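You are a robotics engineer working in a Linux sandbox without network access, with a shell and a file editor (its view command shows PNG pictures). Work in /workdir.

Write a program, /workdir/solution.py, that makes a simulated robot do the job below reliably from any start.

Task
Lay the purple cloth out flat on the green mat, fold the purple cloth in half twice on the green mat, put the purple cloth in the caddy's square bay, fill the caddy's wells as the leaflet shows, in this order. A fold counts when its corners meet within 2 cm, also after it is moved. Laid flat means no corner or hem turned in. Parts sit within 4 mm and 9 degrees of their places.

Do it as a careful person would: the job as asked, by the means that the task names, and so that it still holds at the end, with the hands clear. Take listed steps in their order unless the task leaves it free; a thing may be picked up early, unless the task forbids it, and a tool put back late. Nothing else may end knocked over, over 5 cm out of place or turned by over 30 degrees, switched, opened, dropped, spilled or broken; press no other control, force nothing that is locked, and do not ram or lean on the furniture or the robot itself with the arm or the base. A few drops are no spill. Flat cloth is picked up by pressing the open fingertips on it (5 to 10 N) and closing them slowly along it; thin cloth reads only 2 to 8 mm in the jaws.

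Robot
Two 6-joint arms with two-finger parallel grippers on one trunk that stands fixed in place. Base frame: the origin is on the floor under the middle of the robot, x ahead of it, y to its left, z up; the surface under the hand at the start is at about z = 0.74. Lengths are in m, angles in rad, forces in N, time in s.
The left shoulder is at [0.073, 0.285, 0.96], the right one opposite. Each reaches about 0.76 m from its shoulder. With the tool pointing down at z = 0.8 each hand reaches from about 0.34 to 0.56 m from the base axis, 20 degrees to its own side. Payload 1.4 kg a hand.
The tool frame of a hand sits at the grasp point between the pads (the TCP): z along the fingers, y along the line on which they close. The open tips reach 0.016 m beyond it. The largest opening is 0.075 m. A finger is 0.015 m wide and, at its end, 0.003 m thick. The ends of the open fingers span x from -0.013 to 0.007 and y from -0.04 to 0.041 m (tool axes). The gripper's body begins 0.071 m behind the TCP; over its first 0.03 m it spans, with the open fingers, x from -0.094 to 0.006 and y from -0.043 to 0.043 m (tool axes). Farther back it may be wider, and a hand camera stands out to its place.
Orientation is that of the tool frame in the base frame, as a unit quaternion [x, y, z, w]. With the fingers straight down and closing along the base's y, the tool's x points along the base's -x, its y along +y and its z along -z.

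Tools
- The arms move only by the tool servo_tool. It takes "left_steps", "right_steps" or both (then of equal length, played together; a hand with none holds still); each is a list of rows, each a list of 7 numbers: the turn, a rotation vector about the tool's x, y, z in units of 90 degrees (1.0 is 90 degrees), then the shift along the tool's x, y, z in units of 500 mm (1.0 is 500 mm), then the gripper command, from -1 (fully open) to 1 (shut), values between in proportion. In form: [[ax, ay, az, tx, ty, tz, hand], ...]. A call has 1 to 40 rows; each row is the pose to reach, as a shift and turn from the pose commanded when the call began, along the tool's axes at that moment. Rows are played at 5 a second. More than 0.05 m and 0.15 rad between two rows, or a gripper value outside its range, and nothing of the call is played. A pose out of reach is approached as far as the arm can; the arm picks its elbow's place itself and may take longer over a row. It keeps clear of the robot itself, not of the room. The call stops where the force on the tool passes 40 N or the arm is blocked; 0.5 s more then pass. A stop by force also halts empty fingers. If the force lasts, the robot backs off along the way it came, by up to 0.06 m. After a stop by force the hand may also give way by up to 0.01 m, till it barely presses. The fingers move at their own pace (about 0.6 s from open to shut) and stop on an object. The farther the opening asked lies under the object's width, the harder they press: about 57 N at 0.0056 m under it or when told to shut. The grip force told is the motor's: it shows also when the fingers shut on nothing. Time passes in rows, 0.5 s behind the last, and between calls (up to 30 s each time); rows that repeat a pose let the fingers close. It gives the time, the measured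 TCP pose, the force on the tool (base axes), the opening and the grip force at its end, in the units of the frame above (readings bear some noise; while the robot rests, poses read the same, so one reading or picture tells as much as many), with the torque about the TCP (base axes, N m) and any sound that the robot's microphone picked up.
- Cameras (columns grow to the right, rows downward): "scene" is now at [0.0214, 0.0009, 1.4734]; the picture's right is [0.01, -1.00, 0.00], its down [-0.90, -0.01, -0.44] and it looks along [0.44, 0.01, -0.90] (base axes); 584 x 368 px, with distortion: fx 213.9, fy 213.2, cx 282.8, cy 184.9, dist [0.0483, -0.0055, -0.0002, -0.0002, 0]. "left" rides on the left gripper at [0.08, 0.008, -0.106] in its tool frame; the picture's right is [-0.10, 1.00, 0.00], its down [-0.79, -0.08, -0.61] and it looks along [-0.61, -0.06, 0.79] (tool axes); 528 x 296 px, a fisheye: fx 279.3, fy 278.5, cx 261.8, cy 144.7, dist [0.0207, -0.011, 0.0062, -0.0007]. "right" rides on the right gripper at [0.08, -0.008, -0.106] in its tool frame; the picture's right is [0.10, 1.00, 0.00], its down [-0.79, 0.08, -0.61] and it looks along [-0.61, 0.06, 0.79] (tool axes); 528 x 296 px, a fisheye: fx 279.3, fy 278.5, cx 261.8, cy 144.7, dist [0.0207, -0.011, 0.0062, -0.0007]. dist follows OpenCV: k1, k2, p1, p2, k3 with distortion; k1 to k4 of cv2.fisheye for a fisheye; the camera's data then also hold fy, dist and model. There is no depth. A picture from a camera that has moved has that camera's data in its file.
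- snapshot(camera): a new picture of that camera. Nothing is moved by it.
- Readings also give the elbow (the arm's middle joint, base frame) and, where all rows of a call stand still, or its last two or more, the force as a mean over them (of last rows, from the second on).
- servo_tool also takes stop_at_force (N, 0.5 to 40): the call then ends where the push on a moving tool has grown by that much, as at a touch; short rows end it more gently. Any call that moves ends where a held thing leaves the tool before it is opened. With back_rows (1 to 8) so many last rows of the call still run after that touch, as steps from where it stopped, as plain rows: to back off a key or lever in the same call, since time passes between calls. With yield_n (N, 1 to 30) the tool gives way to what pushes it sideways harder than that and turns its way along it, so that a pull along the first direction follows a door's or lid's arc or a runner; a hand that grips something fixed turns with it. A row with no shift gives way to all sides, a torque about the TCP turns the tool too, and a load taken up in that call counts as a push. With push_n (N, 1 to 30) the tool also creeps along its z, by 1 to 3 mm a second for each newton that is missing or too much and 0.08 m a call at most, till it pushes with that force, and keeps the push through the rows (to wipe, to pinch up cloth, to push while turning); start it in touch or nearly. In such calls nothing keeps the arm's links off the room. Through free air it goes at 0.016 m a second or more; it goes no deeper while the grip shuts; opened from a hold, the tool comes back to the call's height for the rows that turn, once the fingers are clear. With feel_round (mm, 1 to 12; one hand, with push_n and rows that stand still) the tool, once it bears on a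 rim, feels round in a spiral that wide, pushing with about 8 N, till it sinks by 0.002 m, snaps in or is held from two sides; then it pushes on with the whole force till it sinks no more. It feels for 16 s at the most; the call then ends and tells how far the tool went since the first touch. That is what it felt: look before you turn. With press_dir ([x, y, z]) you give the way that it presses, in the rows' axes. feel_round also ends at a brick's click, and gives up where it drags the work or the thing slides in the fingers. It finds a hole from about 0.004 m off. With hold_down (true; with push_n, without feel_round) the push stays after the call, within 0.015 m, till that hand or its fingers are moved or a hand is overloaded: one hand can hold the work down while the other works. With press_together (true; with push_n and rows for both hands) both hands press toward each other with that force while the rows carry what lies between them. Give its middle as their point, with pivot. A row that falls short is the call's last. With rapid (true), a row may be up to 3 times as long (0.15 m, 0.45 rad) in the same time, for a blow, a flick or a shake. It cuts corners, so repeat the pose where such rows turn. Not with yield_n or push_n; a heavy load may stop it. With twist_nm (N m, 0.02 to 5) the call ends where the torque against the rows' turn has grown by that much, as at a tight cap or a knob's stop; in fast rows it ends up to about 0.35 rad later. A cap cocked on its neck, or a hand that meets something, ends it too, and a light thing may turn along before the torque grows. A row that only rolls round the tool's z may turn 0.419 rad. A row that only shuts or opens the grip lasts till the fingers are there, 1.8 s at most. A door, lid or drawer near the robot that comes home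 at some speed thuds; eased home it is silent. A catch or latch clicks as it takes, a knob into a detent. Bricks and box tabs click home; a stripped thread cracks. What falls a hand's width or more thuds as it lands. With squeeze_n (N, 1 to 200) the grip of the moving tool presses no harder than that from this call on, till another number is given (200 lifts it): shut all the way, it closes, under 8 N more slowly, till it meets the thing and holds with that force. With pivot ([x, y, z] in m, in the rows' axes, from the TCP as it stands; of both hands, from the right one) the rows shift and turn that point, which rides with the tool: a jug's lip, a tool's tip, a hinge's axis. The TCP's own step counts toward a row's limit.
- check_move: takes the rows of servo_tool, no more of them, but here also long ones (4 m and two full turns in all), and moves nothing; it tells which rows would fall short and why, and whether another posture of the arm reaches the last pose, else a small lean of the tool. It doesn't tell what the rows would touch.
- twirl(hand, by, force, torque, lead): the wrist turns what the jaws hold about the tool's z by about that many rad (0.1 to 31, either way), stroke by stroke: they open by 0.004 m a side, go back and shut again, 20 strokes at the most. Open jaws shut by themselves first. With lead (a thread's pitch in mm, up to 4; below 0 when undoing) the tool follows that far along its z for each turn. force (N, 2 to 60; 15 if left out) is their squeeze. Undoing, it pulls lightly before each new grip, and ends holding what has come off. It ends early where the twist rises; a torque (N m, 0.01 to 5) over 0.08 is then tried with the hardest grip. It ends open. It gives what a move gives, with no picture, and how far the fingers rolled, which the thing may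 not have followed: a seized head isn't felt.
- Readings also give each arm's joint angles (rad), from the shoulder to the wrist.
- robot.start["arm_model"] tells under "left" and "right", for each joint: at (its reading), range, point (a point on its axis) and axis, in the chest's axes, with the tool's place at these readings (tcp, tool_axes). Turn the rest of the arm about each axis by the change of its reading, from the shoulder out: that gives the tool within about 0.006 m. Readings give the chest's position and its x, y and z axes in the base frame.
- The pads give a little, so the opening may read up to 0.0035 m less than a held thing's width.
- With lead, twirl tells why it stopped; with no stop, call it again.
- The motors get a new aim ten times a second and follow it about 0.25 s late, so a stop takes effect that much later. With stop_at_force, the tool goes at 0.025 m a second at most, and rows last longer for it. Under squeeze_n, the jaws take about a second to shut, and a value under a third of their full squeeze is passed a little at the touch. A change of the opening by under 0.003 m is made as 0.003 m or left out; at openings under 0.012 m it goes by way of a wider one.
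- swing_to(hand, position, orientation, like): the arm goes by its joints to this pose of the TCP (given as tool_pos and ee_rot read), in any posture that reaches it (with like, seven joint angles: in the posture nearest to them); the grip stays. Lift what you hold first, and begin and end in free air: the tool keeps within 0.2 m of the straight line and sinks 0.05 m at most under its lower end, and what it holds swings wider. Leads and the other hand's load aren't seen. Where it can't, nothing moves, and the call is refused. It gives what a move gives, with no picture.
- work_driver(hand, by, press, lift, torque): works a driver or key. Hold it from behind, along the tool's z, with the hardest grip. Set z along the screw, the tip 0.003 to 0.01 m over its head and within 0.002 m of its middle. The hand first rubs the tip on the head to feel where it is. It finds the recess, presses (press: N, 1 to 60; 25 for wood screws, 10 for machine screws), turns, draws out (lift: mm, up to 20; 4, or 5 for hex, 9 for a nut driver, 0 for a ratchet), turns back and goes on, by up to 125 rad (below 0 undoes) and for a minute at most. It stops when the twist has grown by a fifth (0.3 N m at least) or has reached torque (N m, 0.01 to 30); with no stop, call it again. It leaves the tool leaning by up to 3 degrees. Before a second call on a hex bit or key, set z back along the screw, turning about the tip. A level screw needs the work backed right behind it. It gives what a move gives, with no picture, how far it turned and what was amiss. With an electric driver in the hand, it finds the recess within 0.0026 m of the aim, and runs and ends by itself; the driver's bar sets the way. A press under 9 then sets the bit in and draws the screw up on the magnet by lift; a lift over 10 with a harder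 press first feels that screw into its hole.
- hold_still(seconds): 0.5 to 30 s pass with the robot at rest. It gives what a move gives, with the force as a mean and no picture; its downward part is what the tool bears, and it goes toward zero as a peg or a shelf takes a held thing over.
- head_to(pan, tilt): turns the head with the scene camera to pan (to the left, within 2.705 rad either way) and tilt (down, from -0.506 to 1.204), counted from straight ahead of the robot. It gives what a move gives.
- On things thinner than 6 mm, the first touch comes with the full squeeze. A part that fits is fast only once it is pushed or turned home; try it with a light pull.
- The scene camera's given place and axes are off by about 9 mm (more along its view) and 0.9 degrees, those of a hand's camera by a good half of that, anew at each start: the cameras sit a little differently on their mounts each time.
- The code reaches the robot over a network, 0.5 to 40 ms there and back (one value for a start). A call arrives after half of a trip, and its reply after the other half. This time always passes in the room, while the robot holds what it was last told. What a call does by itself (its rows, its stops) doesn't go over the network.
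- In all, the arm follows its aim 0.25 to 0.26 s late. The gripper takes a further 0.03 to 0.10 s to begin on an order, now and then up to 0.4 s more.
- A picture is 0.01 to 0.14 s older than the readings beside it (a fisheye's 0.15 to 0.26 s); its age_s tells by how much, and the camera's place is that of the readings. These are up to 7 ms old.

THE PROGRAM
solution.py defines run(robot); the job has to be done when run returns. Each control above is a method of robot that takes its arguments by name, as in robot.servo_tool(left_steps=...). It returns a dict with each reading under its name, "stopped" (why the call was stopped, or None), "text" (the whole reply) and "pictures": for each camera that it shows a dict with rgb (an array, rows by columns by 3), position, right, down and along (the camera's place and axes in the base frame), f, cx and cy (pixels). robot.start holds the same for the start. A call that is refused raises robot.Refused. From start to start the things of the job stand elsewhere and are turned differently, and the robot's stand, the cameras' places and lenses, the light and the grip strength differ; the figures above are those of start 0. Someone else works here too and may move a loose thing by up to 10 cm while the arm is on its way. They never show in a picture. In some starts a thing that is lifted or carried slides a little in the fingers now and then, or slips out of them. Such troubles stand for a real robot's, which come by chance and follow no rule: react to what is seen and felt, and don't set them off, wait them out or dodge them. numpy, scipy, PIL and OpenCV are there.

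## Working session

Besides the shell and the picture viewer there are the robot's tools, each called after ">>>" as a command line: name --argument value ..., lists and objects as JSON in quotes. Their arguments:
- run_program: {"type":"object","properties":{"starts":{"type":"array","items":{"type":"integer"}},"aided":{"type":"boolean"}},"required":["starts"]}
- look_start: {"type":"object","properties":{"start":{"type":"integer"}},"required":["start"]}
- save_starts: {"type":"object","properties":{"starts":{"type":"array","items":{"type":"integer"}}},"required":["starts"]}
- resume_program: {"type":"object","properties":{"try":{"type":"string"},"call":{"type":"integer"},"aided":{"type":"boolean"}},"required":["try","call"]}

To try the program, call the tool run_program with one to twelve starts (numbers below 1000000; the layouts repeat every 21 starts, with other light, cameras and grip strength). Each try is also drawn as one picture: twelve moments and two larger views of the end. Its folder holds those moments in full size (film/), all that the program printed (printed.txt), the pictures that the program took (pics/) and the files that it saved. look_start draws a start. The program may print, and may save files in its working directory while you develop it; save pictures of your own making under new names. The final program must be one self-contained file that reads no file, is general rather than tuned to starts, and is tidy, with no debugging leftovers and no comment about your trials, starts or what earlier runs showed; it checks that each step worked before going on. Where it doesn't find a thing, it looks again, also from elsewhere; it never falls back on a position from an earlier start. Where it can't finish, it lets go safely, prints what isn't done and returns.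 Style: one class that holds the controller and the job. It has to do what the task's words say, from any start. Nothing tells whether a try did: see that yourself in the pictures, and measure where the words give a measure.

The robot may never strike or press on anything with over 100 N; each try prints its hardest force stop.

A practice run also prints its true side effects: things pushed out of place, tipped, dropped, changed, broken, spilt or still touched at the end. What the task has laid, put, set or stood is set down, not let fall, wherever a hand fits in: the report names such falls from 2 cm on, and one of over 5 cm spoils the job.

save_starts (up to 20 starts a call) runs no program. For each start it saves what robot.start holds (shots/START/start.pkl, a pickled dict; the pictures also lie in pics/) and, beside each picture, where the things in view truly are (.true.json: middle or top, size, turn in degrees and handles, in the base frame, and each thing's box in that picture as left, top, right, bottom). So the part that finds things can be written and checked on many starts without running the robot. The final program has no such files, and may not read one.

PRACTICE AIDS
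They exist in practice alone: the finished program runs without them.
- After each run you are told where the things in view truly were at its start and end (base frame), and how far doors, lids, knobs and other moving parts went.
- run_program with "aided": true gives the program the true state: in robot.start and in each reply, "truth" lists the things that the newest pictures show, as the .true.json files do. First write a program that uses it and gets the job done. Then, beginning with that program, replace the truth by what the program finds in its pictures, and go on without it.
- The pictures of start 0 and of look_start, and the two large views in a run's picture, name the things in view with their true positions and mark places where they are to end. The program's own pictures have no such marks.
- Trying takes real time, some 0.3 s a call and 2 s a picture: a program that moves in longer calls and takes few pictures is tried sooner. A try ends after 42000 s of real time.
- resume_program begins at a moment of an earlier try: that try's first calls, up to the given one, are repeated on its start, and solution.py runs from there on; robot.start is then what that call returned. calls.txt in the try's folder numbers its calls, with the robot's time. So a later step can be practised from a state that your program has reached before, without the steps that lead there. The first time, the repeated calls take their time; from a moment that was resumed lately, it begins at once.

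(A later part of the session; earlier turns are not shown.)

```bash
cd /workdir && cat src/p0_head.py && cat src/p4_cloth.py
```

```text
"""Lay the purple cloth flat, fold it twice, stow it in the caddy and fill the caddy's wells.

The green mat anchors the frame in which everything is measured. Each hand picture is
registered on the edges of the mat and the caddy, and these registrations keep a model of
each arm's errors up to date, so that all goals can be given as true poses.
"""
from collections import namedtuple
from contextlib import contextmanager, suppress
from functools import lru_cache
from itertools import combinations, product
from types import SimpleNamespace

import cv2
import numpy as np
from scipy.optimize import least_squares
from scipy.spatial.distance import cdist
from scipy.spatial.transform import Rotation

# ---- The robot -------------------------------------------------------------------------
SIDE = {"left": 1, "right": -1}
JOINT_RANGE = np.array([[-2.583, 3.019], [-1.536, 2.059], [0.035, 3.054],
                        [-1.536, 1.536], [0.035, 3.107], [-2.059, 2.059]])
JOINT_LAG = np.array([0.005, 0.016, 0.012, 0.007, 0.007, 0.006])
MOST_ROLL = 1.92
UPPER_ARM, FOREARM, WRIST_DROP = 0.264, np.array([0.245, 0.0, 0.06]), 0.074
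WRIST_TO_TCP = np.array([0.0439, 0.0, 0.1663])
DOWN = np.diag([-1.0, 1.0, -1.0])
UP = np.array([0.0, 0.0, 1.0])
FULL_OPENING = 0.075
TIP = np.array([0.0, 0.0, 0.016])
# Outline of the finger on the +y side as the hand camera sees it; y counts from its pad.
FINGER = np.array([[0.0082, 0.0221, -0.0532], [0.0072, 0.0071, -0.0141], [0.0054, 0.0033, 0.016],
                   [0.0046, 0.0007, 0.016], [-0.0052, 0.0006, 0.016], [-0.0166, 0.0003, 0.0004],
                   [-0.0393, 0.0008, -0.0276]])
# Balls round the wrist, the gripper, its camera and its fingers: place in the tool frame and radius.
HAND_BALLS = np.array([[-0.045, 0, -0.167, 0.055], [-0.042, 0, -0.068, 0.08], [0.082, 0, -0.118, 0.04], [-0.017, 0, -0.003, 0.052]])
SHOULDER_PLATE = ([-1, -0.42, 0.8], [0.146, 0.42, 0.845])
# Spread of an arm's errors: joint zeros, sag of joints 2 to 5, base place and tilt, tool place and tilt.
ARM_SPREAD = np.array([0.02, 0.03, 0.03, 0.04, 0.04, 0.04, 0.003, 0.003, 0.015, 0.015,
                       0.02, 0.02, 0.01, 0.012, 0.015, 0.02, 0.002, 0.002, 0.003, 0.007, 0.007, 0.007])

# ---- The things of the job -------------------------------------------------------------
TABLE_Z, MAT_Z, MAT_HALF = 0.74, 0.741, 0.22
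# The caddy's own frame: x away from the robot, y from the wells towards the square bay.
CADDY_HALF = np.array([0.0965, 0.1575])
BAY_MIDDLE, BAY_HALF, BAY_Z, WALL_Z = np.array([0.0, 0.061]), 0.0925, 0.745, 0.77
BLOCK_Z, WELL_Z = 0.766, 0.746
WELLS = np.array([[-0.060, -0.0665, 0.026], [0.002, -0.0665, 0.023], [0.060, -0.0665, 0.020],
                  [-0.068, -0.1265, 0.012], [-0.027, -0.1265, 0.014], [0.018, -0.1265, 0.016],
                  [0.066, -0.1265, 0.018]])
# The hands keep out of the room behind the caddy, where the leaflet leans.
LEAFLET_ROOM = ([0.135, -0.3, 0], [1, 0.3, 1.02])
# The parts in the leaflet's order. For shares of the height, `profile` gives the share of the radius, `band` the
# edges of a label, and `looks` the logarithms of red and blue over green and the brightness beside the table's.
Part = namedtuple("Part", "name step well radius height profile band looks")
TIN = (0, 0.91), (0.04, 0.97), (0.72, 0.97), (0.74, 1), (0.96, 1), (1, 0.94)
BOTTLE = (0, 0.9), (0.02, 1), (0.72, 1), (0.82, 0.58), (0.98, 0.58), (1, 0.52)
BRUSH = (0, 0.88), (0.02, 1), (0.6, 1), (0.62, 0.93), (0.74, 0.86), (0.98, 0.98), (1, 0.9)
PARTS = (
    Part("chrome paste tin", 1, 1, 0.022, 0.040, TIN, (), ((0.4, 0.7, 0, 0.22), (0.7, 0.8, 0, 0.22), (1, 0.75, 0.03, 0.5))),
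    Part("wax tin", 1, 0, 0.025, 0.040, TIN, (), ((0.4, 0.17, -0.4, 0.28), (0.7, 0.17, -0.45, 0.28), (1, 0.17, -0.35, 0.62))),
    Part("alloy polish bottle", 2, 2, 0.019, 0.085, BOTTLE, (0.46, 0.6),
         ((0.12, 0, -0.02, 0.55), (0.36, 0, -0.02, 0.67), (0.53, 0, -0.02, 0.34), (0.68, 0, 0, 0.75), (0.9, 0, 0, 0.85), (1, 0, 0, 1.3))),
    Part("spoke brush", 3, 4, 0.013, 0.075, BRUSH, (0.61, 0.74),
         ((0.15, 0.22, -0.36, 0.33), (0.48, 0.22, -0.36, 0.36), (0.88, 0.04, -0.03, 0.2), (1, 0.06, -0.04, 0.34))),
    Part("touch-up paint bottle", 3, 3, 0.011, 0.060, BOTTLE, (0.44, 0.7),
         ((0.15, 0, -0.03, 0.22), (0.56, 0, 0, 0.55), (0.85, 0, 0, 0.2), (1, 0, 0, 0.33))),
    Part("saddle soap bottle", 4, 6, 0.017, 0.080, BOTTLE, (0.24, 0.41),
         ((0.12, -0.3, -0.22, 0.27), (0.32, -0.05, -0.05, 0.5), (0.52, -0.4, -0.28, 0.3), (0.68, -0.4, -0.28, 0.32),
          (0.9, -0.48, -0.32, 0.3), (1, -0.4, -0.26, 0.52))),
    Part("visor spray bottle", 4, 5, 0.015, 0.090, BOTTLE, (0.24, 0.4),
         ((0.12, -0.22, 0.33, 0.3), (0.32, -0.03, 0.05, 0.55), (0.52, -0.28, 0.42, 0.36), (0.68, -0.3, 0.44, 0.37),
          (0.9, -0.4, 0.52, 0.33), (1, -0.3, 0.46, 0.54))))
CLOTH_SIDE, CLOTH_Z, STRIP_Z, STACK_Z, RAISED_Z = 0.30, 0.745, 0.747, 0.755, 0.763
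# A part is tilted by this angle as it enters its well.
DIP = 0.13
# The least x at which an upright hand can pinch a hem beside the robot's shoulder plate.
NEAREST_CORNER = (0.28, 0.32, 0.39, 0.45), (0.22, 0.25, 0.25, 0.215)
# In a bite at the cloth's edge, the outer fingertip comes down this far beside it.
OUTSIDE = 0.011
CORNER_BITE, STRIP_BITE = 0.021, 0.029
# A bite at a corner takes up this much of the cloth's length.
PLEAT = {"left": 0.009, "right": 0.0185}
# A hand that leans outwards as it bites keeps the side hem taut once it has straightened up.
BITE_LEAN = {"left": 0.1, "right": -0.45}
SPLAY = 0.1
# In the second fold, the fingers take the end of the strip this far from its corners.
STRIP_GRIP = 0.062
STACK_BITE, STACK_TILT, STOW_OPENING = 0.027, 0.15, 0.046
# For a short and a long way to the bay, the folded cloth arrives straight if drawn this far from its edge's middle.
STOW_ASIDE = (0.3, 0.45), (0.001, -0.006)
# It trails as if it ran on an axle this far behind the fingers.
TOWED_LENGTH = 0.1
# In the first fold, the hands start to lay the hanging cloth down this far before the middle of its place.
STRIP_START = 0.155
# A corner of the cloth's outline as seen from `eye`; `share` tells how much of a disc round it is cloth.
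Corner = namedtuple("Corner", "point outward share eye")


class Trouble(Exception):
    """A step did not work out."""


    # ---- Handling the cloth ------------------------------------------------------------
    def survey_cloth(self):
        """The cloth's outline as the head sees it with the hands out of the way."""
        self.park()
        for pan in (0.0, 0.5, -0.5):
            shape = cloth_shape(self.scene(pan), self.mat, np.arange(-0.36, 0.36, 0.002),
                                np.arange(-0.72, 0.4, 0.002), CLOTH_Z)
            if shape is not None and shape.area > 0.005:
                return shape
        raise Trouble("the purple cloth is not to be seen")

    def hover(self, goals, opening, rise=0.06):
        """Brings the hands over their poses from above."""
        self.rise(*goals, z=0.86)
        self.swing({hand: self.reach(hand, at_height(tip, 0.9), axes) for hand, (tip, axes) in goals.items()},
                   dict.fromkeys(goals, opening))
        self.follow({hand: [(tip + rise * UP, axes)] for hand, (tip, axes) in goals.items()}, adapt=True)

    def touch_down(self, goals, force, clear):
        """Lines the fingertips up `clear` over their poses, and sets them down with this force."""
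        above = {hand: (tip + clear * UP, axes) for hand, (tip, axes) in goals.items()}
        self.follow({hand: [pose] for hand, pose in above.items()}, 0.012)
        self.settle({hand: pose[0] for hand, pose in above.items()}, 0.002)
        self.follow({hand: [pose] for hand, pose in goals.items()}, 0.01)
        if force:
            self.press(goals, force)

    def plan_bite(self, hand, edge, closing, depth, tilt, flipped, best_lean=0.0):
        """The pose with one fingertip beside the cloth's edge and the other this deep on it, leaning only sideways."""
        options = []
        for lean, swivel in product(np.arange(-0.8, 0.96, 0.05), (0, 0.15, -0.15, 0.3, -0.3)):
            axes = jaw_axes(closing + swivel, tilt, lean, flipped)
            inner = at_height(edge + depth * towards(closing), MAT_Z + 0.005 * abs(axes[2, 0]) + np.tan(tilt) * (depth + OUTSIDE) / 2)
            options.append((abs(lean - best_lean) + 1.5 * abs(swivel), [(inner - (depth + OUTSIDE) / 2 * towards(closing + swivel), axes)]))
        return self.choose(hand, options, (depth + OUTSIDE) / np.cos(tilt))[0][0]

    def bite(self, goals, closing, depth, lead=0.012, tilting=0.0):
        """Pins the cloth with the inner fingertips and slowly brings the outer ones up to them. Gives the pinned spots.

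        The soft arms are led into the cloth by `lead`, so that the outer fingertips slide and the inner ones stay.
        `tilting` keeps the outer fingertips down against the give of the wrists.
        """
        self.grip(dict.fromkeys(goals, depth + OUTSIDE))
        self.touch_down(goals, 7.0, 0.018)
        pinned = {}
        for _ in range(3):
            shares = np.r_[np.linspace(0, 1, 2 + int(max(map(self.width, goals)) / 0.007)), 1]
            commands = {}
            for hand in goals:
                tip, axes = self.pose(hand)
                slide = self.width(hand) / 2 * axes[:, 1] * np.sign(axes[:, 1] @ towards(closing))
                pinned.setdefault(hand, tip + slide)
                point, axes, _ = forward(hand, self.command[hand])
                tilted = turn(tilting * towards(closing - np.pi / 2)) @ axes
                point = point + (axes - tilted) @ TIP + lead * towards(closing)
                commands[hand] = [inverse(hand, (point + share * slide * [1, 1, 0], tilted))[0] for share in shares]
            if self.play(commands, {hand: self.width(hand) * (1 - shares) for hand in goals}, squeeze_n=20):
                break
            self.opening.update({hand: self.width(hand) for hand in goals})
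            self.press(goals)
        self.grip(dict.fromkeys(goals, 0.0), squeeze_n=200)
        return pinned

    def left_behind(self, hand, edge, closing, depth):
        """Whether a layer of the cloth still lies on the mat between `edge` and this depth."""
        view = self.look(hand)
        pixels = project(view, grid((*edge[:2], closing), np.linspace(depth / 2, depth, 8), np.linspace(-0.008, 0.008, 5), CLOTH_Z))
        return (sample(view.purple, pixels) * (1 - sample(view.hidden, pixels, 1))).mean() > 0.4

    def holds_cloth(self, hand):
        return self.opening[hand] == 0 and self.width(hand) > 0.0008

    def carry(self, routes, step=0.02):
        done = self.follow(routes, step, adapt=True)
        if not all(self.holds_cloth(hand) for hand in routes):
            raise Trouble("the cloth slipped out of the fingers")
        if not done and any(np.linalg.norm(self.pose(hand)[0] - route[-1][0]) > 0.04 for hand, route in routes.items()):
            raise Trouble("an arm was held up while it carried the cloth")

    def put_down_cloth(self):
        """Lays whatever the hands still hold of the cloth out on the mat and lets go."""
        holding = [hand for hand in SIDE if self.holds_cloth(hand)]
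        empty = [hand for hand in SIDE if hand not in holding]
        if empty:
            self.grip({hand: max(0.03, self.opening[hand]) for hand in empty})
            self.park(*empty)
        if holding:
            routes = {}
            for hand in holding:
                tip, axes = self.pose(hand)
                y = 0.12 * SIDE[hand] * (len(holding) - 1)
                stops = [[0.1, y, tip[2]], [-0.12, y, 0.765]] if tip[2] > 0.82 else [local(at_height(tip, 0.76), self.sheet)]
                routes[hand] = [(place(stop, self.sheet), axes) for stop in stops]
            self.follow(routes, 0.02, adapt=True)
            self.grip({hand: 0.03 for hand in holding}, 3)
            self.park(*holding)

    @contextmanager
    def handling_cloth(self):
        """Frees the hands if the step within fails, so that another can be tried."""
        try:
            yield
        except Trouble as trouble:
            print(f"Trying again, as {trouble}.")
            self.put_down_cloth()

    # ---- Laying the cloth flat ---------------------------------------------------------
    def touchdown(self, sheet):
        """The farthest place (x and y in `sheet`) from which the hands can start to draw the hanging cloth down."""
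        spots = np.array(list(product(np.arange(0, 0.221, 0.005), (0, -0.02, -0.04, 0.02, 0.04), [0])))
        fine = local(place(spots, sheet), self.mat)[:, 0] < np.where(spots[:, 1] < 0, 0.19, 0.235)
        for hand, side in SIDE.items():
            fine &= np.linalg.norm((place(spots + [0.018, 0.138 * side, 0], sheet) - arm_base(hand))[:, :2], axis=1) < 0.775
        return spots[np.argmax(fine + np.minimum(spots[:, 0], 0.19) + 0.1 * spots[:, 0] - 0.3 * np.abs(spots[:, 1])), :2]

    def best_place(self, half, strains):
        """The frame on the mat, for a cloth of these half sides, at which the strains that it gives are least."""
        frames = [np.r_[place([x, y, 0], self.mat)[:2], self.mat[2] + yaw]
                  for x, y, yaw in product(np.linspace(-0.11, 0.11, 21), np.linspace(-0.055, 0.055, 11), np.linspace(-0.3, 0.3, 7))
                  if (np.abs(about_z(yaw)[:2, :2]) @ half + np.abs([x, y])).max() < MAT_HALF - 0.0145]
        return min(frames, key=lambda frame: np.sum(np.maximum(strains(frame), 0) ** 2) + 0.05 * np.sum((frame - self.mat) ** 2))

    def sheet_strains(self, frame):
        """What makes it hard for the arms to lay the open cloth here, and to take it up again."""
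        near = {hand: place([-0.15, 0.15 * side, 0], frame) for hand, side in SIDE.items()}
        run_up, aside = self.touchdown(frame)
        return [0.21 - run_up, 8 * (0.17 - run_up), 0.5 * abs(aside), distance("right", near["right"]) - 0.48,
                *(weight * (least - point[0]) for point in near.values() for weight, least in ((0.4, 0.3), (8, 0.2)))]

    def strip_strains(self, frame):
        """What makes it hard for the arms to lay the cloth here in the first fold, and to fold it again."""
        start = place([[-STRIP_START, -0.15, 0], [-STRIP_START, 0.15, 0]], frame)
        return [10 * (0.195 - start[:, 0].min()), 5 * (-0.24 - local(start, self.mat)[:, 0].min()),
                2 * (distance("left", place([0, -0.14, 0], frame)) - 0.43), distance("right", place([0, -0.14, 0], frame)) - 0.55]

    def lies_open(self, shape):
        """Whether the cloth lies in one layer, with its near hem stretched out."""
        seen = cloth_box(shape, self.sheet[2])[2]
        return shape.area > 0.82 * CLOTH_SIDE ** 2 and np.linalg.norm(seen[1] - seen[0]) > 0.9 * CLOTH_SIDE

    def lies_flat(self, shape):
        corners = cloth_box(shape, self.sheet[2])[2]
        sides = np.linalg.norm(corners - np.roll(corners, 1, 0), axis=1)
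        diagonals = np.linalg.norm(corners[:2] - corners[2:], axis=1) / np.sqrt(2)
< truncated lines 249-366 >
...t, frame), jaw_axes(frame[2], tilt, SPLAY * SIDE[hand], flipped))
                         for x, z, tilt, *y in stations] for hand, (spot, flipped) in hold.items()}
        self.carry(routes)
        return {hand: route[-1][0] for hand, route in routes.items()}

    def make_room(self, pivot):
        """Leans the left hand, and swings its corner about the hem's other end, till the right arm can pass."""
        tip, axes = self.pose("left")
        line = towards(bearing("right", pivot))
        share = np.clip((0.21 - (tip - pivot) @ np.cross(UP, line)) / 0.08, 0, 1)
        if share > 0.2:
            goal = at_height(pivot + about_z(-0.16 * share) @ (tip - pivot) * 0.98, tip[2] + 0.03)
            self.carry({"left": [(tip + 0.025 * UP, axes), (goal, turn(-0.4 * share * line) @ axes)]})

    def take_free_hem(self, hem):
        """Takes the crumpled cloth by the ends of one hem. Gives how the hands hold it, and the hem's frame."""
        facing, hold, corners = heading(hem["left"].point - hem["right"].point) - np.pi / 2, {}, {}
        for hand in SIDE:
            offset, *hold[hand] = self.take_corner(hand, hem[hand], facing)
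            if hand == "left":
                self.make_room(hem["right"].point)
            corners[hand] = self.pose(hand)[0] - offset
        return hold, hem_frame(corners)

    def take_near_hem(self, shape):
        """Takes the open cloth by its near corners. Gives how the hands hold it, and the hem's frame."""
        seen = cloth_box(self.draw_away(shape), self.sheet[2])[2]
        corners = {"right": seen[0], "left": seen[1]}
        facing = hem_frame(corners)[2]
        flips = {hand: better_flipped(hand, (corners[hand], facing)) for hand in SIDE}

        def bites():
            return {hand: self.plan_bite(hand, corners[hand] - 0.011 * towards(facing + side * np.pi / 2),
                                         facing, CORNER_BITE, 0.1, flips[hand], BITE_LEAN[hand]) for hand, side in SIDE.items()}

        self.hover(bites(), FULL_OPENING)
        corners = {hand: corner_near(self.look(hand), corners[hand], towards(facing + side * 0.75 * np.pi)).point
                   for hand, side in SIDE.items()}
        pinned = self.bite(bites(), facing, CORNER_BITE, 0.005)
        if not all(self.holds_cloth(hand) and self.width(hand) < 0.01 for hand in SIDE):
            raise Trouble("a corner of the cloth was missed or bunched up")
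        spots = {hand: hem_spot(hand, pinned[hand] - corners[hand], facing) * [0, 1, 0] + [PLEAT[hand], 0, 0] for hand in SIDE}
        return {hand: (spots[hand], flips[hand]) for hand in SIDE}, hem_frame(corners)

    def spread(self, hold, start):
        """Lifts the cloth by one hem till it hangs open, and draws it down onto the mat."""
        sheet = self.sheet
        start[2] = sheet[2] + wrap(start[2] - sheet[2])
        for gone, turned, z, tilt in ((0.15, 0.15, 0.86, 0.1), (0.5, 0.55, 0.97, 0.4), (1, 1, 1.07, 0.4)):
            self.carry_hem(hold, start + (sheet - start) * [gone, gone, turned], [(0, z, tilt)], 0.005)
        run_up, aside = self.touchdown(sheet)
        self.carry_hem(hold, sheet, [(run_up, 1.045, 0.8, aside)])
        self.reply = self.robot.hold_still(seconds=1.0)
        righting = np.interp(place([-0.15, -0.15, 0], sheet)[0], (0.26, 0.3), (0.6, 0.4))
        tips = self.carry_hem(hold, sheet, [(run_up - share * (run_up + 0.146), z, 0.8 - righting * share, aside * max(1 - share / 0.8, 0))
                                            for share, z in ((0.3, 0.995), (0.57, 0.94), (0.79, 0.87), (0.92, 0.81), (1, 0.753))])
        self.settle({hand: tip + 0.008 * SIDE[hand] * towards(sheet[2] + np.pi / 2) for hand, tip in tips.items()}, 0.003, 1)
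        self.grip({hand: 0.03 for hand in SIDE}, 3)

    # ---- Folding and stowing -----------------------------------------------------------
    def fold_first(self, hold, start):
        """Lifts the near hem, lays the hanging cloth down from its other hem and brings the hems together."""
        strip = self.best_place([0.085, 0.155], self.strip_strains)
        frame = np.r_[place([-STRIP_START, 0, 0], strip)[:2], strip[2]]
        self.carry_hem(hold, start, [(0, 0.8, 0.3)], 0.003)
        self.carry_hem(hold, frame, [(0.11, 1.05, 0.3), (0, 1.045, 0.3)])
        self.reply = self.robot.hold_still(seconds=1.0)
        self.carry_hem(hold, frame, [(0.115, 0.99, 0.2), (0.225, 0.935, 0.2), (0.235, 0.89, 0.2), (0.17, 0.86, 0.3)])
        hem = hem_frame({hand: outer_corner(self.look(hand), place([0.06, 0.15 * side, CLOTH_Z], frame), frame[2], side)
                         for hand, side in SIDE.items()})
        # The upper layer is laid to the left by half of what it gains as the inner one of the next fold.
        hold = {hand: (spot + [0, 0.0105, 0], flipped) for hand, (spot, flipped) in hold.items()}
        stations = (0.165, 0.875, 0.25), (0.115, 0.848, 0.3), (0.068, 0.818, 0.4), (0.025, 0.778, 0.4), (0, 0.758, 0.4)
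        self.settle(self.carry_hem(hold, hem, stations), 0.002, 2)
        self.grip({hand: 0.025 for hand in SIDE}, 2)
        self.folds = 1

    def bite_strip(self, hand, shape):
        """Takes both layers at the strip's right end. Gives the bitten edge, the pinned spot, the near corners and the flip."""
        strip, _, seen = cloth_box(shape, self.mat[2])
        closing, ends = strip[2] + np.pi / 2, {}
        flipped = better_flipped(hand, ((seen[0] + seen[3]) / 2, closing), ((seen[1] + seen[2]) / 2, closing))
        for end, corner in (("left", seen[1]), ("right", seen[0])):
            self.hover({hand: (corner - 0.005 * towards(strip[2]), jaw_axes(closing, 0, 0, flipped))}, FULL_OPENING, rise=0.08)
            ends[end] = outer_corner(self.look(hand), at_height(corner, STRIP_Z), strip[2], SIDE[end])
        closing = heading(ends["left"] - ends["right"])
        edge = at_height(ends["right"] + STRIP_GRIP * towards(closing - np.pi / 2), CLOTH_Z)
        self.follow({hand: [(edge + 0.05 * UP, jaw_axes(closing, 0.1, 0, flipped))]}, adapt=True)
        edge = edge_near(self.look(hand), edge, closing)
        pose = self.plan_bite(hand, edge, closing, STRIP_BITE, 0.12, flipped)
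        return edge, self.bite({hand: pose}, closing, STRIP_BITE, 0.021, 0.1)[hand], ends, flipped

    def tow_strip(self, hand, raised, end, move):
        """Draws the strip along by its raised end. Gives the frame of its other end, moved as that is seen to move."""
        (tip, axes), outlines = raised, []
        taut = tip - 0.066 * towards(end[2] + np.pi / 2) - 0.045 * UP
        for moved, route in ((0, []), (move, [(taut, axes), (taut + move, axes)])):
            self.carry({hand: route + [(tip + moved, about_z(0.3) @ axes)]}, 0.015)
            outlines.append(cloth_near(self.look(hand), place([0.075, -0.03, STRIP_Z], end) + moved, 0.13).edge)
        before = local(outlines[0], end)
        before = before[before[:, 1] > -0.06]
        return least_squares(lambda frame: cdist(place(before, frame), outlines[1]).min(1), end + move,
                             loss="soft_l1", f_scale=0.001, x_scale=[0.01, 0.01, 0.1]).x

    def plan_strip_move(self, strip):
        """The move over the mat that brings the strip's middle as near to the right arm as it needs it."""
        crease = place([[0, 0, 0], [0.08, 0, 0], [0.16, 0, 0]], strip)
        moves = [about_z(strip[2]) @ [-slope * length, -length, 0] for slope, length in product((0, 0.1, 0.2), np.arange(0.04, 0.25, 0.005))]
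        moves = [move for move in moves if (local(crease + move, self.mat)[:, :2] + MAT_HALF > [0.022, 0.018]).all()]
        return min([np.zeros(3)] + moves, key=lambda move: max(distance("right", crease[1] + move), 0.54) + 0.3 * np.linalg.norm(move))

    def fold_second(self, shape):
        """Lays the strip's right end over onto its left end, where the right hand will reach the fold."""
        hand = "left"
        edge, start, ends, flipped = self.bite_strip(hand, shape)
        strip = hem_frame(ends)
        end = np.r_[ends["left"][:2], strip[2]]
        # The strip is as much longer than the cloth as its layers are out of step.
        surplus = np.clip(np.linalg.norm(ends["left"] - ends["right"]) - CLOTH_SIDE, 0, 0.014)
        first, span = local(start, end), 0.003 - 0.8 * surplus - 2 * local(start, strip)[1]

        def route():
            # It ends sideways, which draws the drooping corners out to their full length.
            return [(place(first + [aside, share * span, height], end), jaw_axes(end[2] + np.pi / 2, tilt, 0, flipped))
                    for aside, share, height, tilt in ((0, 0, 0.008, 0.1), (0, 0.135, 0.065, 0.1), (0, 0.31, 0.118, -0.05),
                                                       (0, 0.55, 0.134, -0.4), (-0.008, 0.8, 0.1, -0.85), (-0.026, 0.97, 0.055, -1.1),
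                                                       (-0.013, 1.025, 0.026, -1.1), (0.001, 1.032, 0.018, -1.1))]

        self.lift_layers(hand, route()[:3], edge, strip[2] + np.pi / 2, 0.024)
        move = self.plan_strip_move(strip)
        if move.any():
            end = self.tow_strip(hand, route()[2], end, move)
        self.folds = 2
        self.carry({hand: route()[3:]})
        self.settle({hand: route()[-1][0]}, 0.002, 2)
        self.slip_out(hand, 0.03)

    def slip_out(self, hand, opening):
        """Lets go of the cloth and draws the fingers back along themselves."""
        self.grip({hand: opening}, 3)
        tip, axes = self.pose(hand)
        self.follow({hand: [(tip - 0.04 * axes[:, 2], axes)]}, 0.015, adapt=True)

    def lift_layers(self, hand, route, edge, closing, depth):
        """Lifts the pinched layers along `route`, and lays them back if one of them stays on the mat."""
        self.carry({hand: route[1:]})
        if self.left_behind(hand, edge, closing, depth):
            self.carry({hand: route[-2::-1]})
            self.grip({hand: 0.03}, 3)
            raise Trouble("the fingers missed a layer of the cloth")

    def plan_towing(self, hand, middle, closing, depth=STACK_BITE):
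        """The pose in which the hand takes the folded cloth's edge near its middle, and a route that keeps that edge level."""
        bay = np.r_[place(at_height(BAY_MIDDLE, 0), self.caddy)[:2], self.caddy[2]]
        aside = np.interp(local(middle, bay)[1], *STOW_ASIDE)
        if hand == "left":
            end, oversteer, heights = [-0.07, 0.225, 0], 0, ((0.225, 0.26), (0.76, 0.768))
        else:
            end, oversteer = [0, -0.054, 0], 0.5 * (distance(hand, bay) < 0.6)
            heights = (-0.055, -0.025, 0.03, 0.13, 0.255), (0.77, 0.8, 0.822, 0.825, 0.772)
        lean = np.interp(max(distance(hand, middle), distance(hand, place(end, bay))), (0.45, 0.61), (0, 0.55))
        flipped = better_flipped(hand, (middle, closing), (place(end, bay), bay[2] + np.pi / 2))
        edge, goal = middle + aside * towards(closing - np.pi / 2), np.add(end, [aside, 0, 0])
        pose = self.plan_bite(hand, edge, closing, depth, STACK_TILT, flipped, lean)
        square = about_z(-closing - wrap(heading(pose[1][:, 1]) - closing, np.pi)) @ pose[1]
        grips = [(abs(roll) + tilt + 25 * lift, lift, about_x(roll) @ about_y(tilt) @ square)
                 for roll, tilt, lift in product(np.arange(-0.8, 0.81, 0.04), (-0.1, 0.05, 0.2, 0.35), (0, 0.006, 0.012, 0.018))]
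        return pose, [self.choose(hand, [(cost, [(place([x, y, np.interp(y, *heights) + lift], bay), about_z(bay[2] + trailing) @ axes)])
                                         for cost, lift, axes in grips], STOW_OPENING, room=(-1, 0.008))[0][0]
                      for x, y, trailing in towing_track(local(edge + depth * towards(closing), bay), closing - bay[2], goal, oversteer)]

    def stow(self, shape):
        """Draws the folded cloth by its closed edge into the bay, or first to where the right hand reaches it."""
        stack, size, _ = cloth_box(shape, self.mat[2])
        edge = place([0, -size[1] / 2, STACK_Z], stack)
        hand = "left"
        with suppress(Trouble):
            self.plan_towing("right", edge, stack[2] + np.pi / 2)
            hand = "right"
        self.swing({hand: self.viewpoint(hand, edge, 0.28)}, {hand: FULL_OPENING})
        seen = cloth_box(cloth_near(self.look(hand), at_height(stack, STACK_Z), 0.15), stack[2])[2]
        edge, closing = (seen[0] + seen[3]) / 2, heading(seen[3] - seen[0]) + np.pi / 2
        depth = STACK_BITE
        for tries_left in (2, 1, 0):
            self.hover({hand: self.plan_towing(hand, edge, closing, depth)[0]}, FULL_OPENING)
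            pose, route = self.plan_towing(hand, edge_near(self.look(hand), edge, closing), closing, depth)
            pinned = self.bite({hand: pose}, closing, depth, 0.018)[hand]
            # Jaws that hold fewer or more than the four layers would draw them apart.
            if 0.0058 < self.width(hand) < 0.0105 or not tries_left:
                break
            depth += 0.005 * np.sign(0.008 - self.width(hand))
            self.slip_out(hand, 0.03)
        self.carry({hand: [(at_height(pinned, 0.765), pose[1])] + route}, 0.015)
        self.settle({hand: route[-1][0]}, 0.003, 1)
        self.slip_out(hand, STOW_OPENING)

    def looks_folded(self, shape):
        """Whether the outline is that of the cloth after the folds that were made."""
        size = cloth_box(shape, self.mat[2])[1]
        return (self.folds > 0 and np.abs(size - [0.165, 0.3 if self.folds == 1 else 0.165]).max() < 0.035
                and shape.area > (0.9 - 0.1 * self.folds) * size.prod())

    def lies_in_bay(self, shape):
        return np.abs(local(shape.middle, self.caddy)[:2] - BAY_MIDDLE).max() < 0.03

    def lay_flat(self):
        """Spreads the cloth till it is seen to lie flat on the mat. Gives its outline."""
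        for _ in range(7):
            shape = self.survey_cloth()
            if self.lies_flat(shape):
                return shape
            with self.handling_cloth():
                self.spread(*self.take_near_hem(shape) if self.lies_open(shape) else self.take_free_hem(self.choose_hem(shape)))
        raise Trouble("the cloth could not be laid flat")

    def pack_cloth(self):
        """Lays, folds and stows the cloth, each time going on from the state in which it is seen."""
        shape = self.lay_flat()
        for _ in range(10):
            if self.folds == 2 and self.lies_in_bay(shape):
                return
            if not self.looks_folded(shape):
                self.folds = 0
                if not self.lies_open(shape):
                    shape = self.lay_flat()
            with self.handling_cloth():
                if self.folds == 0:
                    self.fold_first(*self.take_near_hem(shape))
                elif self.folds == 1:
                    self.fold_second(shape)
                else:
                    self.stow(shape)
            shape = self.survey_cloth()
        raise Trouble("the cloth could not be folded and stowed")
```

```bash
cd /workdir && cat mk.sh && cat dev/e85.py && cat dev/half.py && cat dev/full.py && cat d4.sh && cat src/p6_job.py && wc -l src/*.py
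```

```text
#!/bin/bash
# usage: mk.sh [experiment file]
cd /workdir
if [ -n "$1" ]; then cat src/p*.py dev/devtools.py "$@" > solution.py; else cat src/p*.py src/tail.py > solution.py; fi
python3 -m py_compile solution.py
python3 dev/lint.py
def rel(j,t,pic=False):
    if pic:
        try: keep(j,j.look('right'),'XR'+t)
        except Trouble: pass
    else: j.snapshot('scene'); j.robot.pics.pop()
    T=TT(j); f=np.r_[j.pose('left')[0][:2] if t in 'bp' else j.t85,j.f85]; j.t85=f[:2]; L=np.round(1e3*local(T,f)).astype(int)
    D('F'+t,*['%d/%d/%d'%(*L[i,:2],L[i,2]-741) for i in (0,3)])
hook('bite',after=lambda j,r,g,c,*a: j.folds==1 and (setattr(j,'f85',c-np.pi/2),rel(j,'b')))
_so=Packer.slip_out
def so(j,h,o):
    if h!='left' or o!=.03: return _so(j,h,o)
    ok=True
    try: j.swing({'right':j.viewpoint('right',at_height(j.pose(h)[0]-.04*towards(j.f85)-.05*towards(j.f85+np.pi/2),.76),.27,0,.85,1.0)})
    except Trouble: ok=False
    rel(j,'p',ok); keep(j,j.snapshot('left') and j.look('left'),'XLp'); j.grip({h:o},3); rel(j,'o'); keep(j,j.look('left'),'XLo'); tip,axes=j.pose(h); j.follow({h:[(tip-.04*axes[:,2],axes)]},.015,adapt=True); rel(j,'w',ok); keep(j,j.look('left'),'XLw')
Packer.slip_out=so
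FULL=False
FULL=True
#!/bin/bash
cd /workdir; python3 - "$@" <<'Q'
import sys,glob,os,re
for d in sorted(glob.glob('runs/%s_start*'%sys.argv[1])):
    L=[l.strip() for l in open(d+'/dbg.txt').read().replace('the ','').split('\n') if l.strip() and not re.match(r'cad|WRONG|MARK|[ns]\d|w\d\.\d/\d\.\d$|@\d+ open 1.0 s\d+$|tow|[lr]-?\d\.\d$',l)]
    print(d.split('start')[1]+'L%d'%(int(d.split('start')[1])%21),';'.join(L)[:int(sys.argv[2]) if len(sys.argv)>2 else 900])
Q
date +%T

    # ---- The job -----------------------------------------------------------------------
    def get_bearings(self):
        self.park()
        self.find_mat()
        for hand in SIDE:
            self.calibrate(hand)
            self.park(hand)
        self.survey_table()
        self.sheet = self.best_place([CLOTH_SIDE / 2] * 2, self.sheet_strains)

    def let_go(self):
        """Sets down whatever the hands still hold, and takes them out of the way."""
        for part in list(self.held):
            tip, axes = self.carrying_pose(part, spot_under(part, self.poses[part]), self.pose("right")[1])
            self.rise("right")
            self.follow({"right": [(at_height(tip, 0.9), axes), (tip, axes)]}, 0.015, adapt=True)
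            self.release_part(part)
        self.put_down_cloth()

    def work(self):
        """Does the steps in their order, and says which of them are not done."""
        steps = [(self.get_bearings, "finding the things"), (self.pack_cloth, "folding and stowing the cloth"),
                 (self.fill_wells, "filling the wells")]
        try:
            while steps:
                steps[0][0]()
                del steps[0]
        except (Trouble, self.robot.Refused) as trouble:
            print(f"Not done: {', '.join(name for _, name in steps)} ({trouble}).")
        with suppress(Trouble, self.robot.Refused):
            self.let_go()
   102 src/p0_head.py
   257 src/p1_geo.py
   415 src/p2_vis.py
   350 src/p3_ctl.py
   102 src/p3z_world.py
   497 src/p4_cloth.py
   306 src/p5_parts.py
    32 src/p6_job.py
     4 src/tail.py
  2065 total
```

```bash
cd /workdir && cat dev/devtools.py && cat dev/cl.py && cat dev/e60.py && grep -n "def edge_near" -A22 src/p2_vis.py && cat src/p3z_world.py
```

```text
# ======== development harness ========
import pickle, os, sys, time, traceback
np.set_printoptions(precision=4,suppress=True,linewidth=170)
_dbg=open('dbg.txt','w') if not globals().get('OFFLINE') else sys.stdout
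import builtins
def D(*a): builtins.print(*a,file=_dbg,flush=True)
if not globals().get('OFFLINE'): print=lambda t: D(t.replace('Trying again, as ','')[:-1])
class Spy:
    def __init__(s,robot): s.r=robot; s.start=robot.start; s.Refused=robot.Refused; s.n=0; s.pics=[]; s.lag=[]; s.truth={}; s.take(robot.start); s.job=None
    def take(s,r):
        for t in r.get('truth') or []: s.truth[t['name']]=t
    def __getattr__(s,k):
        def f(**a):
            r=getattr(s.r,k)(**a); s.n+=1; s.take(r)
            if k=='servo_tool': s.lag+=[np.r_[SIDE[h],len(a[h+'_steps']),s.job.command[h],np.delete(r[h+'_joint angles'],2),r[h+'_force'],r[h+'_tool_pos']] for h in SIDE if h+'_steps' in a and h not in s.job.adrift and not r['stopped']]
            if k=='snapshot': s.pics.append(dict(n=s.n,cam=a['camera'],pic=r['pictures'][a['camera']],reply={k:v for k,v in s.job.reply.items() if k!='pictures'},truth=r.get('truth')))
            elif r.get('stopped') or any('out of reach' in x for x in r): D('!%d'%s.n,(r.get('stopped') or '').split(';')[0][15:].replace(' (right hand):','r').replace(' (left hand):','l').replace('the ','')[:22],*[x[0]+':'+r[x].split(': ')[-1].replace('the arm would ','')[:17] for x in r if 'out of reach' in x])
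            if 'blocked' in (r.get('stopped') or ''): D(r['stopped'],r['left_force'],r['right_force'],r['left_tool_pos'],r['left_joint angles'],s.job.command['left'])
            return r
        return f
def state(j): return {k:({PARTS.index(p):f for p,f in v.items()} if k=='poses' else [PARTS.index(p) for p in v] if k=='seated' else v) for k,v in j.__dict__.items() if k not in('robot','reply','held','ruled_out','lost','last_view','lay_flat','bite')}
def mark(j,tag):
    pickle.dump(state(j),open(f'state_{tag}.pkl','wb')); D('MARK',tag,j.robot.n,'t',round(j.reply['t']))
def restore(j,path):
    j.adrift=set(); j.__dict__.update(pickle.load(open(path,'rb')))
    j.poses={PARTS[i]:f for i,f in j.poses.items()}; j.poses.update({PARTS[i]:(f,np.eye(3)) for i,f in j.__dict__.pop('feet',{}).items()}); j.seated=[PARTS[i] for i in j.seated]
    if j.gaze is None: j.gaze=j.pan=heading(place([0,-.2,0],j.mat))
    if 'aim' in j.__dict__: j.command={h:inverse(h,p)[0] for h,p in j.__dict__.pop('aim').items()}
def keep(j,view,tag=''):
    [e for e in j.robot.pics if e['pic']['rgb'] is view.rgb][0].update(pose=view.pose,tag=tag,hidden=view.hidden>0,tool=getattr(view,'tool',None),mat=j.mat,caddy=j.caddy); return view
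def true_mat(j):
    T=j.robot.truth; m=np.array(T['green mat']['top']); d=np.array(T["caddy's square bay"]['top'])-m
    if not hasattr(j,'tm'): j.tm=np.r_[m[:2],heading(d)-np.arctan2(-.479,.030)]
    return j.tm
def mine(j,P): return place(local(P,true_mat(j)),j.mat)
def cloth(j,tag=''):
    keep(j,j.scene(),tag); c=j.robot.truth.get('purple cloth')
    if c: D(tag,'corners',np.round(local(c['own_corners'],true_mat(j))*1e3).astype(int).tolist(),'open',c['lies_open'],'top',c['top_z']); return mine(j,c['own_corners'])
def run(robot):
    spy=Spy(robot); j=Packer(spy); spy.job=j
    try: experiment(j)
    except Exception as e: D('EXC',repr(e),[f'{f.name}:{f.lineno}' for f in traceback.extract_tb(e.__traceback__) if f.name not in('g','run')])
    np.save('lag.npy',spy.lag); pickle.dump(spy.pics,open('log.pkl','wb')); mark(j,'end'); robot.head_to(pan=2.5,tilt=-.4)
    with suppress(Exception): j.rise(*SIDE); j.swing({h:(arm_base(h)+[0,.4*SIDE[h],.25],tool_axes(1.6*SIDE[h],1.3)) for h in SIDE})
    [robot.snapshot(camera=c) for c in('scene','left','right')]
import glob
def M(j,x,y,z=.742): return place([x,y,z],j.mat)
def mm(j,P): return np.round(local(P,j.mat)*1e3).astype(int).tolist()
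def rep(j,h,tag=''):
    R=j.pose(h)[1]
    D(tag,h,'tip',mm(j,j.pose(h)[0]),'w %.1f'%(1e3*j.width(h)),'F',j.reply[h+'_force'],'y_z %.2f x_z %.2f'%(R[2,1],R[2,0]),'n',j.robot.n)
def variant(): return eval(open('/workdir/dev/variant.txt').read())
def back(j,run,tag):
    restore(j,f'/workdir/runs/{run}/state_{tag}.pkl')
    for e in pickle.load(open(f'/workdir/runs/{run}/log.pkl','rb')): j.robot.truth.update({t['name']:t for t in e['truth'] or [] if 'cloth' not in t['name'] and t['name'] not in j.robot.truth})
def tc(j,tag):
    c=j.robot.truth['purple cloth']; P=np.round(local(c['own_corners'],true_mat(j))*1e3).astype(int)
    D(tag,P.tolist(),'open',c['lies_open'],'top',c['top_z']); return P
def hook(name,before=None,after=None):
    f=getattr(Packer,name)
    def g(j,*a,**k):
        if before: before(j,*a,**k)
        r=f(j,*a,**k)
        if after: after(j,r,*a,**k)
        return r
    setattr(Packer,name,g)
def who(): return [f.name for f in traceback.extract_stack() if f.name not in('g','<lambda>','who','look','scene','<dictcomp>','<listcomp>')][-1]
hook('look',after=lambda j,v,h,*a,**k: keep(j,v,who()+' '+h[0]+str(j.robot.n)))
hook('scene',after=lambda j,v,*a,**k: keep(j,v,'scene'+str(j.robot.n)))
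def nextv():
    V=variant(); n=int(open('/workdir/dev/count.txt').read()); open('/workdir/dev/count.txt','w').write(str(n+1)); D(V[n%len(V)].get('n',n)); return V[n%len(V)]
def gaps(j,tag):
    c=j.robot.truth['purple cloth']; P=np.round(local(c['own_corners'],true_mat(j))*1e3).astype(int)[:,:2]
    if tag=='f1': D(tag,'A-D',*(P[0]-P[3]),'B-C',*(P[1]-P[2]),'top',c['top_z'])
    else: D(tag,'C',*P[2],'A',*(P[0]-P[2]),'B',*(P[1]-P[2]),'D',*(P[3]-P[2]),'MAX',round(cdist(P,P).max()),'top',c['top_z'])
hook('plan_towing',after=lambda j,r,h,*a: setattr(j,'pt',h[0]+'%.1f'%r[0][1][2,0]))
hook('stow',after=lambda j,r,*a: D(j.pt))
_g=Packer.grip
def g2(j,o,*a,**k):
    r=_g(j,o,*a,**k); n=traceback.extract_stack()[-2].name
    if n in('scoop_corner','nip_corner') and 0 in o.values(): D(n[0]+'%.1f'%(1e3*j.width(list(o)[0])))
    return r
Packer.grip=g2
hook('bite',after=lambda j,r,g,*a,**k: D('w'+'/'.join('%.1f'%(1e3*j.width(h)) for h in g)))
def experiment(j):
    if j.reply['t']>1:
        V=nextv(); globals().update(V.get('G',{})); back(j,*V['at']); j.folds=V.get('folds',j.folds); lf=j.lay_flat; j.lay_flat=lambda: (setattr(j,'lay_flat',lf),j.survey_cloth())[1]
    else: begin(j)
    j.pack_cloth(); D("C"+ii(local(TT(j)[2],j.caddy)[:2]-BAY_MIDDLE),j.robot.truth["purple cloth"]["top_z"])
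    if FULL: D('PARTS'); mark(j,'parts'); j.fill_wells(); j.survey_cloth()
277:def edge_near(view, point, inward):
278-    """Where a line through `point` along the heading `inward` enters the cloth."""
279-    edge = local(cloth_near(view, point, 0.035).edge, (*point[:2], inward))
280-    return point + np.percentile(edge[np.argsort(np.abs(edge[:, 1]))[:32], 0], 20) * towards(inward)
281-
282-
283-def corner_at(corner, z):
284-    """The corner moved along its line of sight to another height."""
285-    ray = corner.point - corner.eye
286-    return corner._replace(point=corner.eye + ray * (z - corner.eye[2]) / ray[2])
287-
288-
289-def cloth_box(shape, yaw):
290-    """The smallest box round the cloth: its frame, its sides, and the cloth's own corners in it.
291-
292-    The corners come in the order near right, near left, far left, far right.
293-    """
294-    turned = np.radians(cv2.minAreaRect(shape.edge[:, :2].astype(np.float32))[2])
295-    yaw += wrap(turned - yaw, np.pi / 2)
296-    edge = local(shape.edge, (0, 0, yaw))
297-    frame = np.r_[place((edge.min(0) + edge.max(0)) / 2, (0, 0, yaw))[:2], yaw]
298-    corners = shape.edge[(edge[:, :2] @ [[-1, -1, 1, 1], [-1, 1, 1, -1]]).argmax(0)]
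299-    return frame, np.ptp(edge[:, :2], axis=0), corners

    # ---- The things on the table -------------------------------------------------------
    def fit_caddy(self, view, reaches, rings=0):
        """Moves the caddy's frame onto its edges in a picture."""
        frame, given = self.caddy, view.pose

        def pose_for(change):
            return place(local(given[0], frame + change), frame), about_z(-change[2]) @ given[1]

        change, _, count = search_edges(view, pose_for, lambda eye: caddy_edges(frame, eye, self.seated),
                                        np.array([0.008, 0.008, 0.05]), reaches, rings)
        if count >= 20:
            self.caddy = frame + change
        self.poses.update({part: (self.well(part), np.eye(3)) for part in self.seated})

    def measure_caddy(self):
        """Refines the caddy's frame in a hand picture that also shows the mat."""
        self.rise("right")
        self.swing({"right": self.viewpoint("right", place([0, CADDY_HALF[1], WALL_Z], self.caddy), 0.38, 0, 0.885, 0.4)})
        view = self.look("right", ("mat",))
        self.fit_caddy(view, (9, 5, 2.5), 4)
        self.register("right", view, ("mat", "caddy"))
        self.fit_caddy(view, (2.5,))

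    def well(self, part):
        return place(at_height(WELLS[part.well], WELL_Z), self.caddy)

    def survey_table(self):
        """Finds the caddy and the loose parts from the head."""
        self.park()
        for aside in (0.0, -0.5, 0.4):
            view = self.scene(aside)
            guess = caddy_guess(view, self.mat)
            if guess is not None:
                if self.caddy is None or (np.abs(guess - self.caddy) > [0.018, 0.018, 0.1]).any():
                    self.caddy = guess
                    self.fit_caddy(view, (3, 2.5, 2.5), 4)
                    self.measure_caddy()
                self.find_parts(view)
                return view
        raise Trouble("the caddy is not to be seen")

    def table_spots(self, step):
        """The spots on the table, short of the leaflet, at which a part may be."""
        spots = grid(self.mat, np.arange(-0.274, 0.2, step), np.arange(-0.76, 0.22, step), TABLE_Z).reshape(-1, 3)
        return spots[gap_to_box(local(spots, self.caddy), *LEAFLET_ROOM) > 0.01]

    def resting(self, part, spots):
        """The spots at the height at which the part rests there: on the table, on the caddy or in a well."""
        inside = local(spots, self.caddy)[:, :2]
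        wells = np.delete(WELLS, [other.well for other in self.seated], 0)
        wells = wells[wells[:, 2] > part.radius]
        heights = np.select([(cdist(inside, wells[:, :2]) < wells[:, 2] - part.radius + 0.002).any(1),
                             gap_to_box(inside, -CADDY_HALF, CADDY_HALF) > 0, inside[:, 1] > BAY_MIDDLE[1] - BAY_HALF],
                            [WELL_Z, TABLE_Z, STACK_Z], BLOCK_Z)
        return np.c_[spots[:, :2], heights]

    def find_parts(self, view):
        """Gives each loose part the pose in which it fits the picture best, the clearest part first."""
        table, guesses = self.table_spots(0.004), {}
        for part in self.loose():
            spots, lost = self.resting(part, table), part in self.lost
            spots = spots if lost else spots[spots[:, 2] == TABLE_Z]
            guesses[part] = misfits, _, _ = part_guesses([view], part, spots, np.arange(0, 6.2, 0.35) if lost else ())
            if part in self.poses:
                misfits += np.interp(np.linalg.norm((spots - spot_under(part, self.poses[part]))[:, :2], axis=1),
                                     [0.005, 0.02, 0.12, 0.3], [0, 0.02, 0.04, 0.08])
            for spot in self.lost.get(part, ()):
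                misfits += 0.06 * (np.linalg.norm(spots - spot, axis=1) < 0.025)
        for part in self.seated + [None] * len(guesses):
            if part is None:
                part = min(guesses, key=lambda part: guesses[part][0].min())
                misfits, feet, postures = guesses.pop(part)
                posture, spot = np.unravel_index(misfits.argmin(), misfits.shape)
                self.poses[part] = feet[posture][spot], postures[posture]
            for other, (misfits, feet, postures) in guesses.items():
                for row, foot, axes in zip(misfits, feet, postures):
                    core = foot + np.array([0.15, 0.5, 0.85])[:, None, None] * other.height * axes[:, 2]
                    row[gap_to_part(core, part, self.poses[part]).min(0) < other.radius - 0.006] = 1

    def lose(self, part, *spots):
        """Notes that a part may now lie anywhere; if it was sought so before, also the spots where it is not."""
        self.lost[part] = self.lost[part] + spots if part in self.lost else ()

    def loose(self):
        return [part for part in PARTS if part not in self.seated]

    def clearance(self, pose, opening, moved=()):
        """How far the fingers, and how far the rest of the hand, stay from the things on the table.

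        `moved` gives the pose of a part that is between the fingers.
        """
        gaps, moved = [], dict(moved)
        for points, fingers in zip(hand_points(round(opening, 3)), (True, False)):
            points = pose[0] + points @ pose[1].T
            inside = local(points, self.caddy)
            top = [CADDY_HALF[0], BAY_MIDDLE[1] - BAY_HALF, BLOCK_Z] if fingers else [*CADDY_HALF, WALL_Z]
            gap = [gap_to_box(inside, [*-CADDY_HALF, 0], top), points[:, 2] - TABLE_Z + fingers,
                   gap_to_box(inside - np.outer(inside[:, 2] - TABLE_Z, [0.35, 0, 0]), *LEAFLET_ROOM)]
            gap += [gap_to_part(points, part, pose) for part, pose in {**self.poses, **moved}.items() if not (fingers and part in moved)]
            gaps.append(np.min(gap))
        return gaps
```

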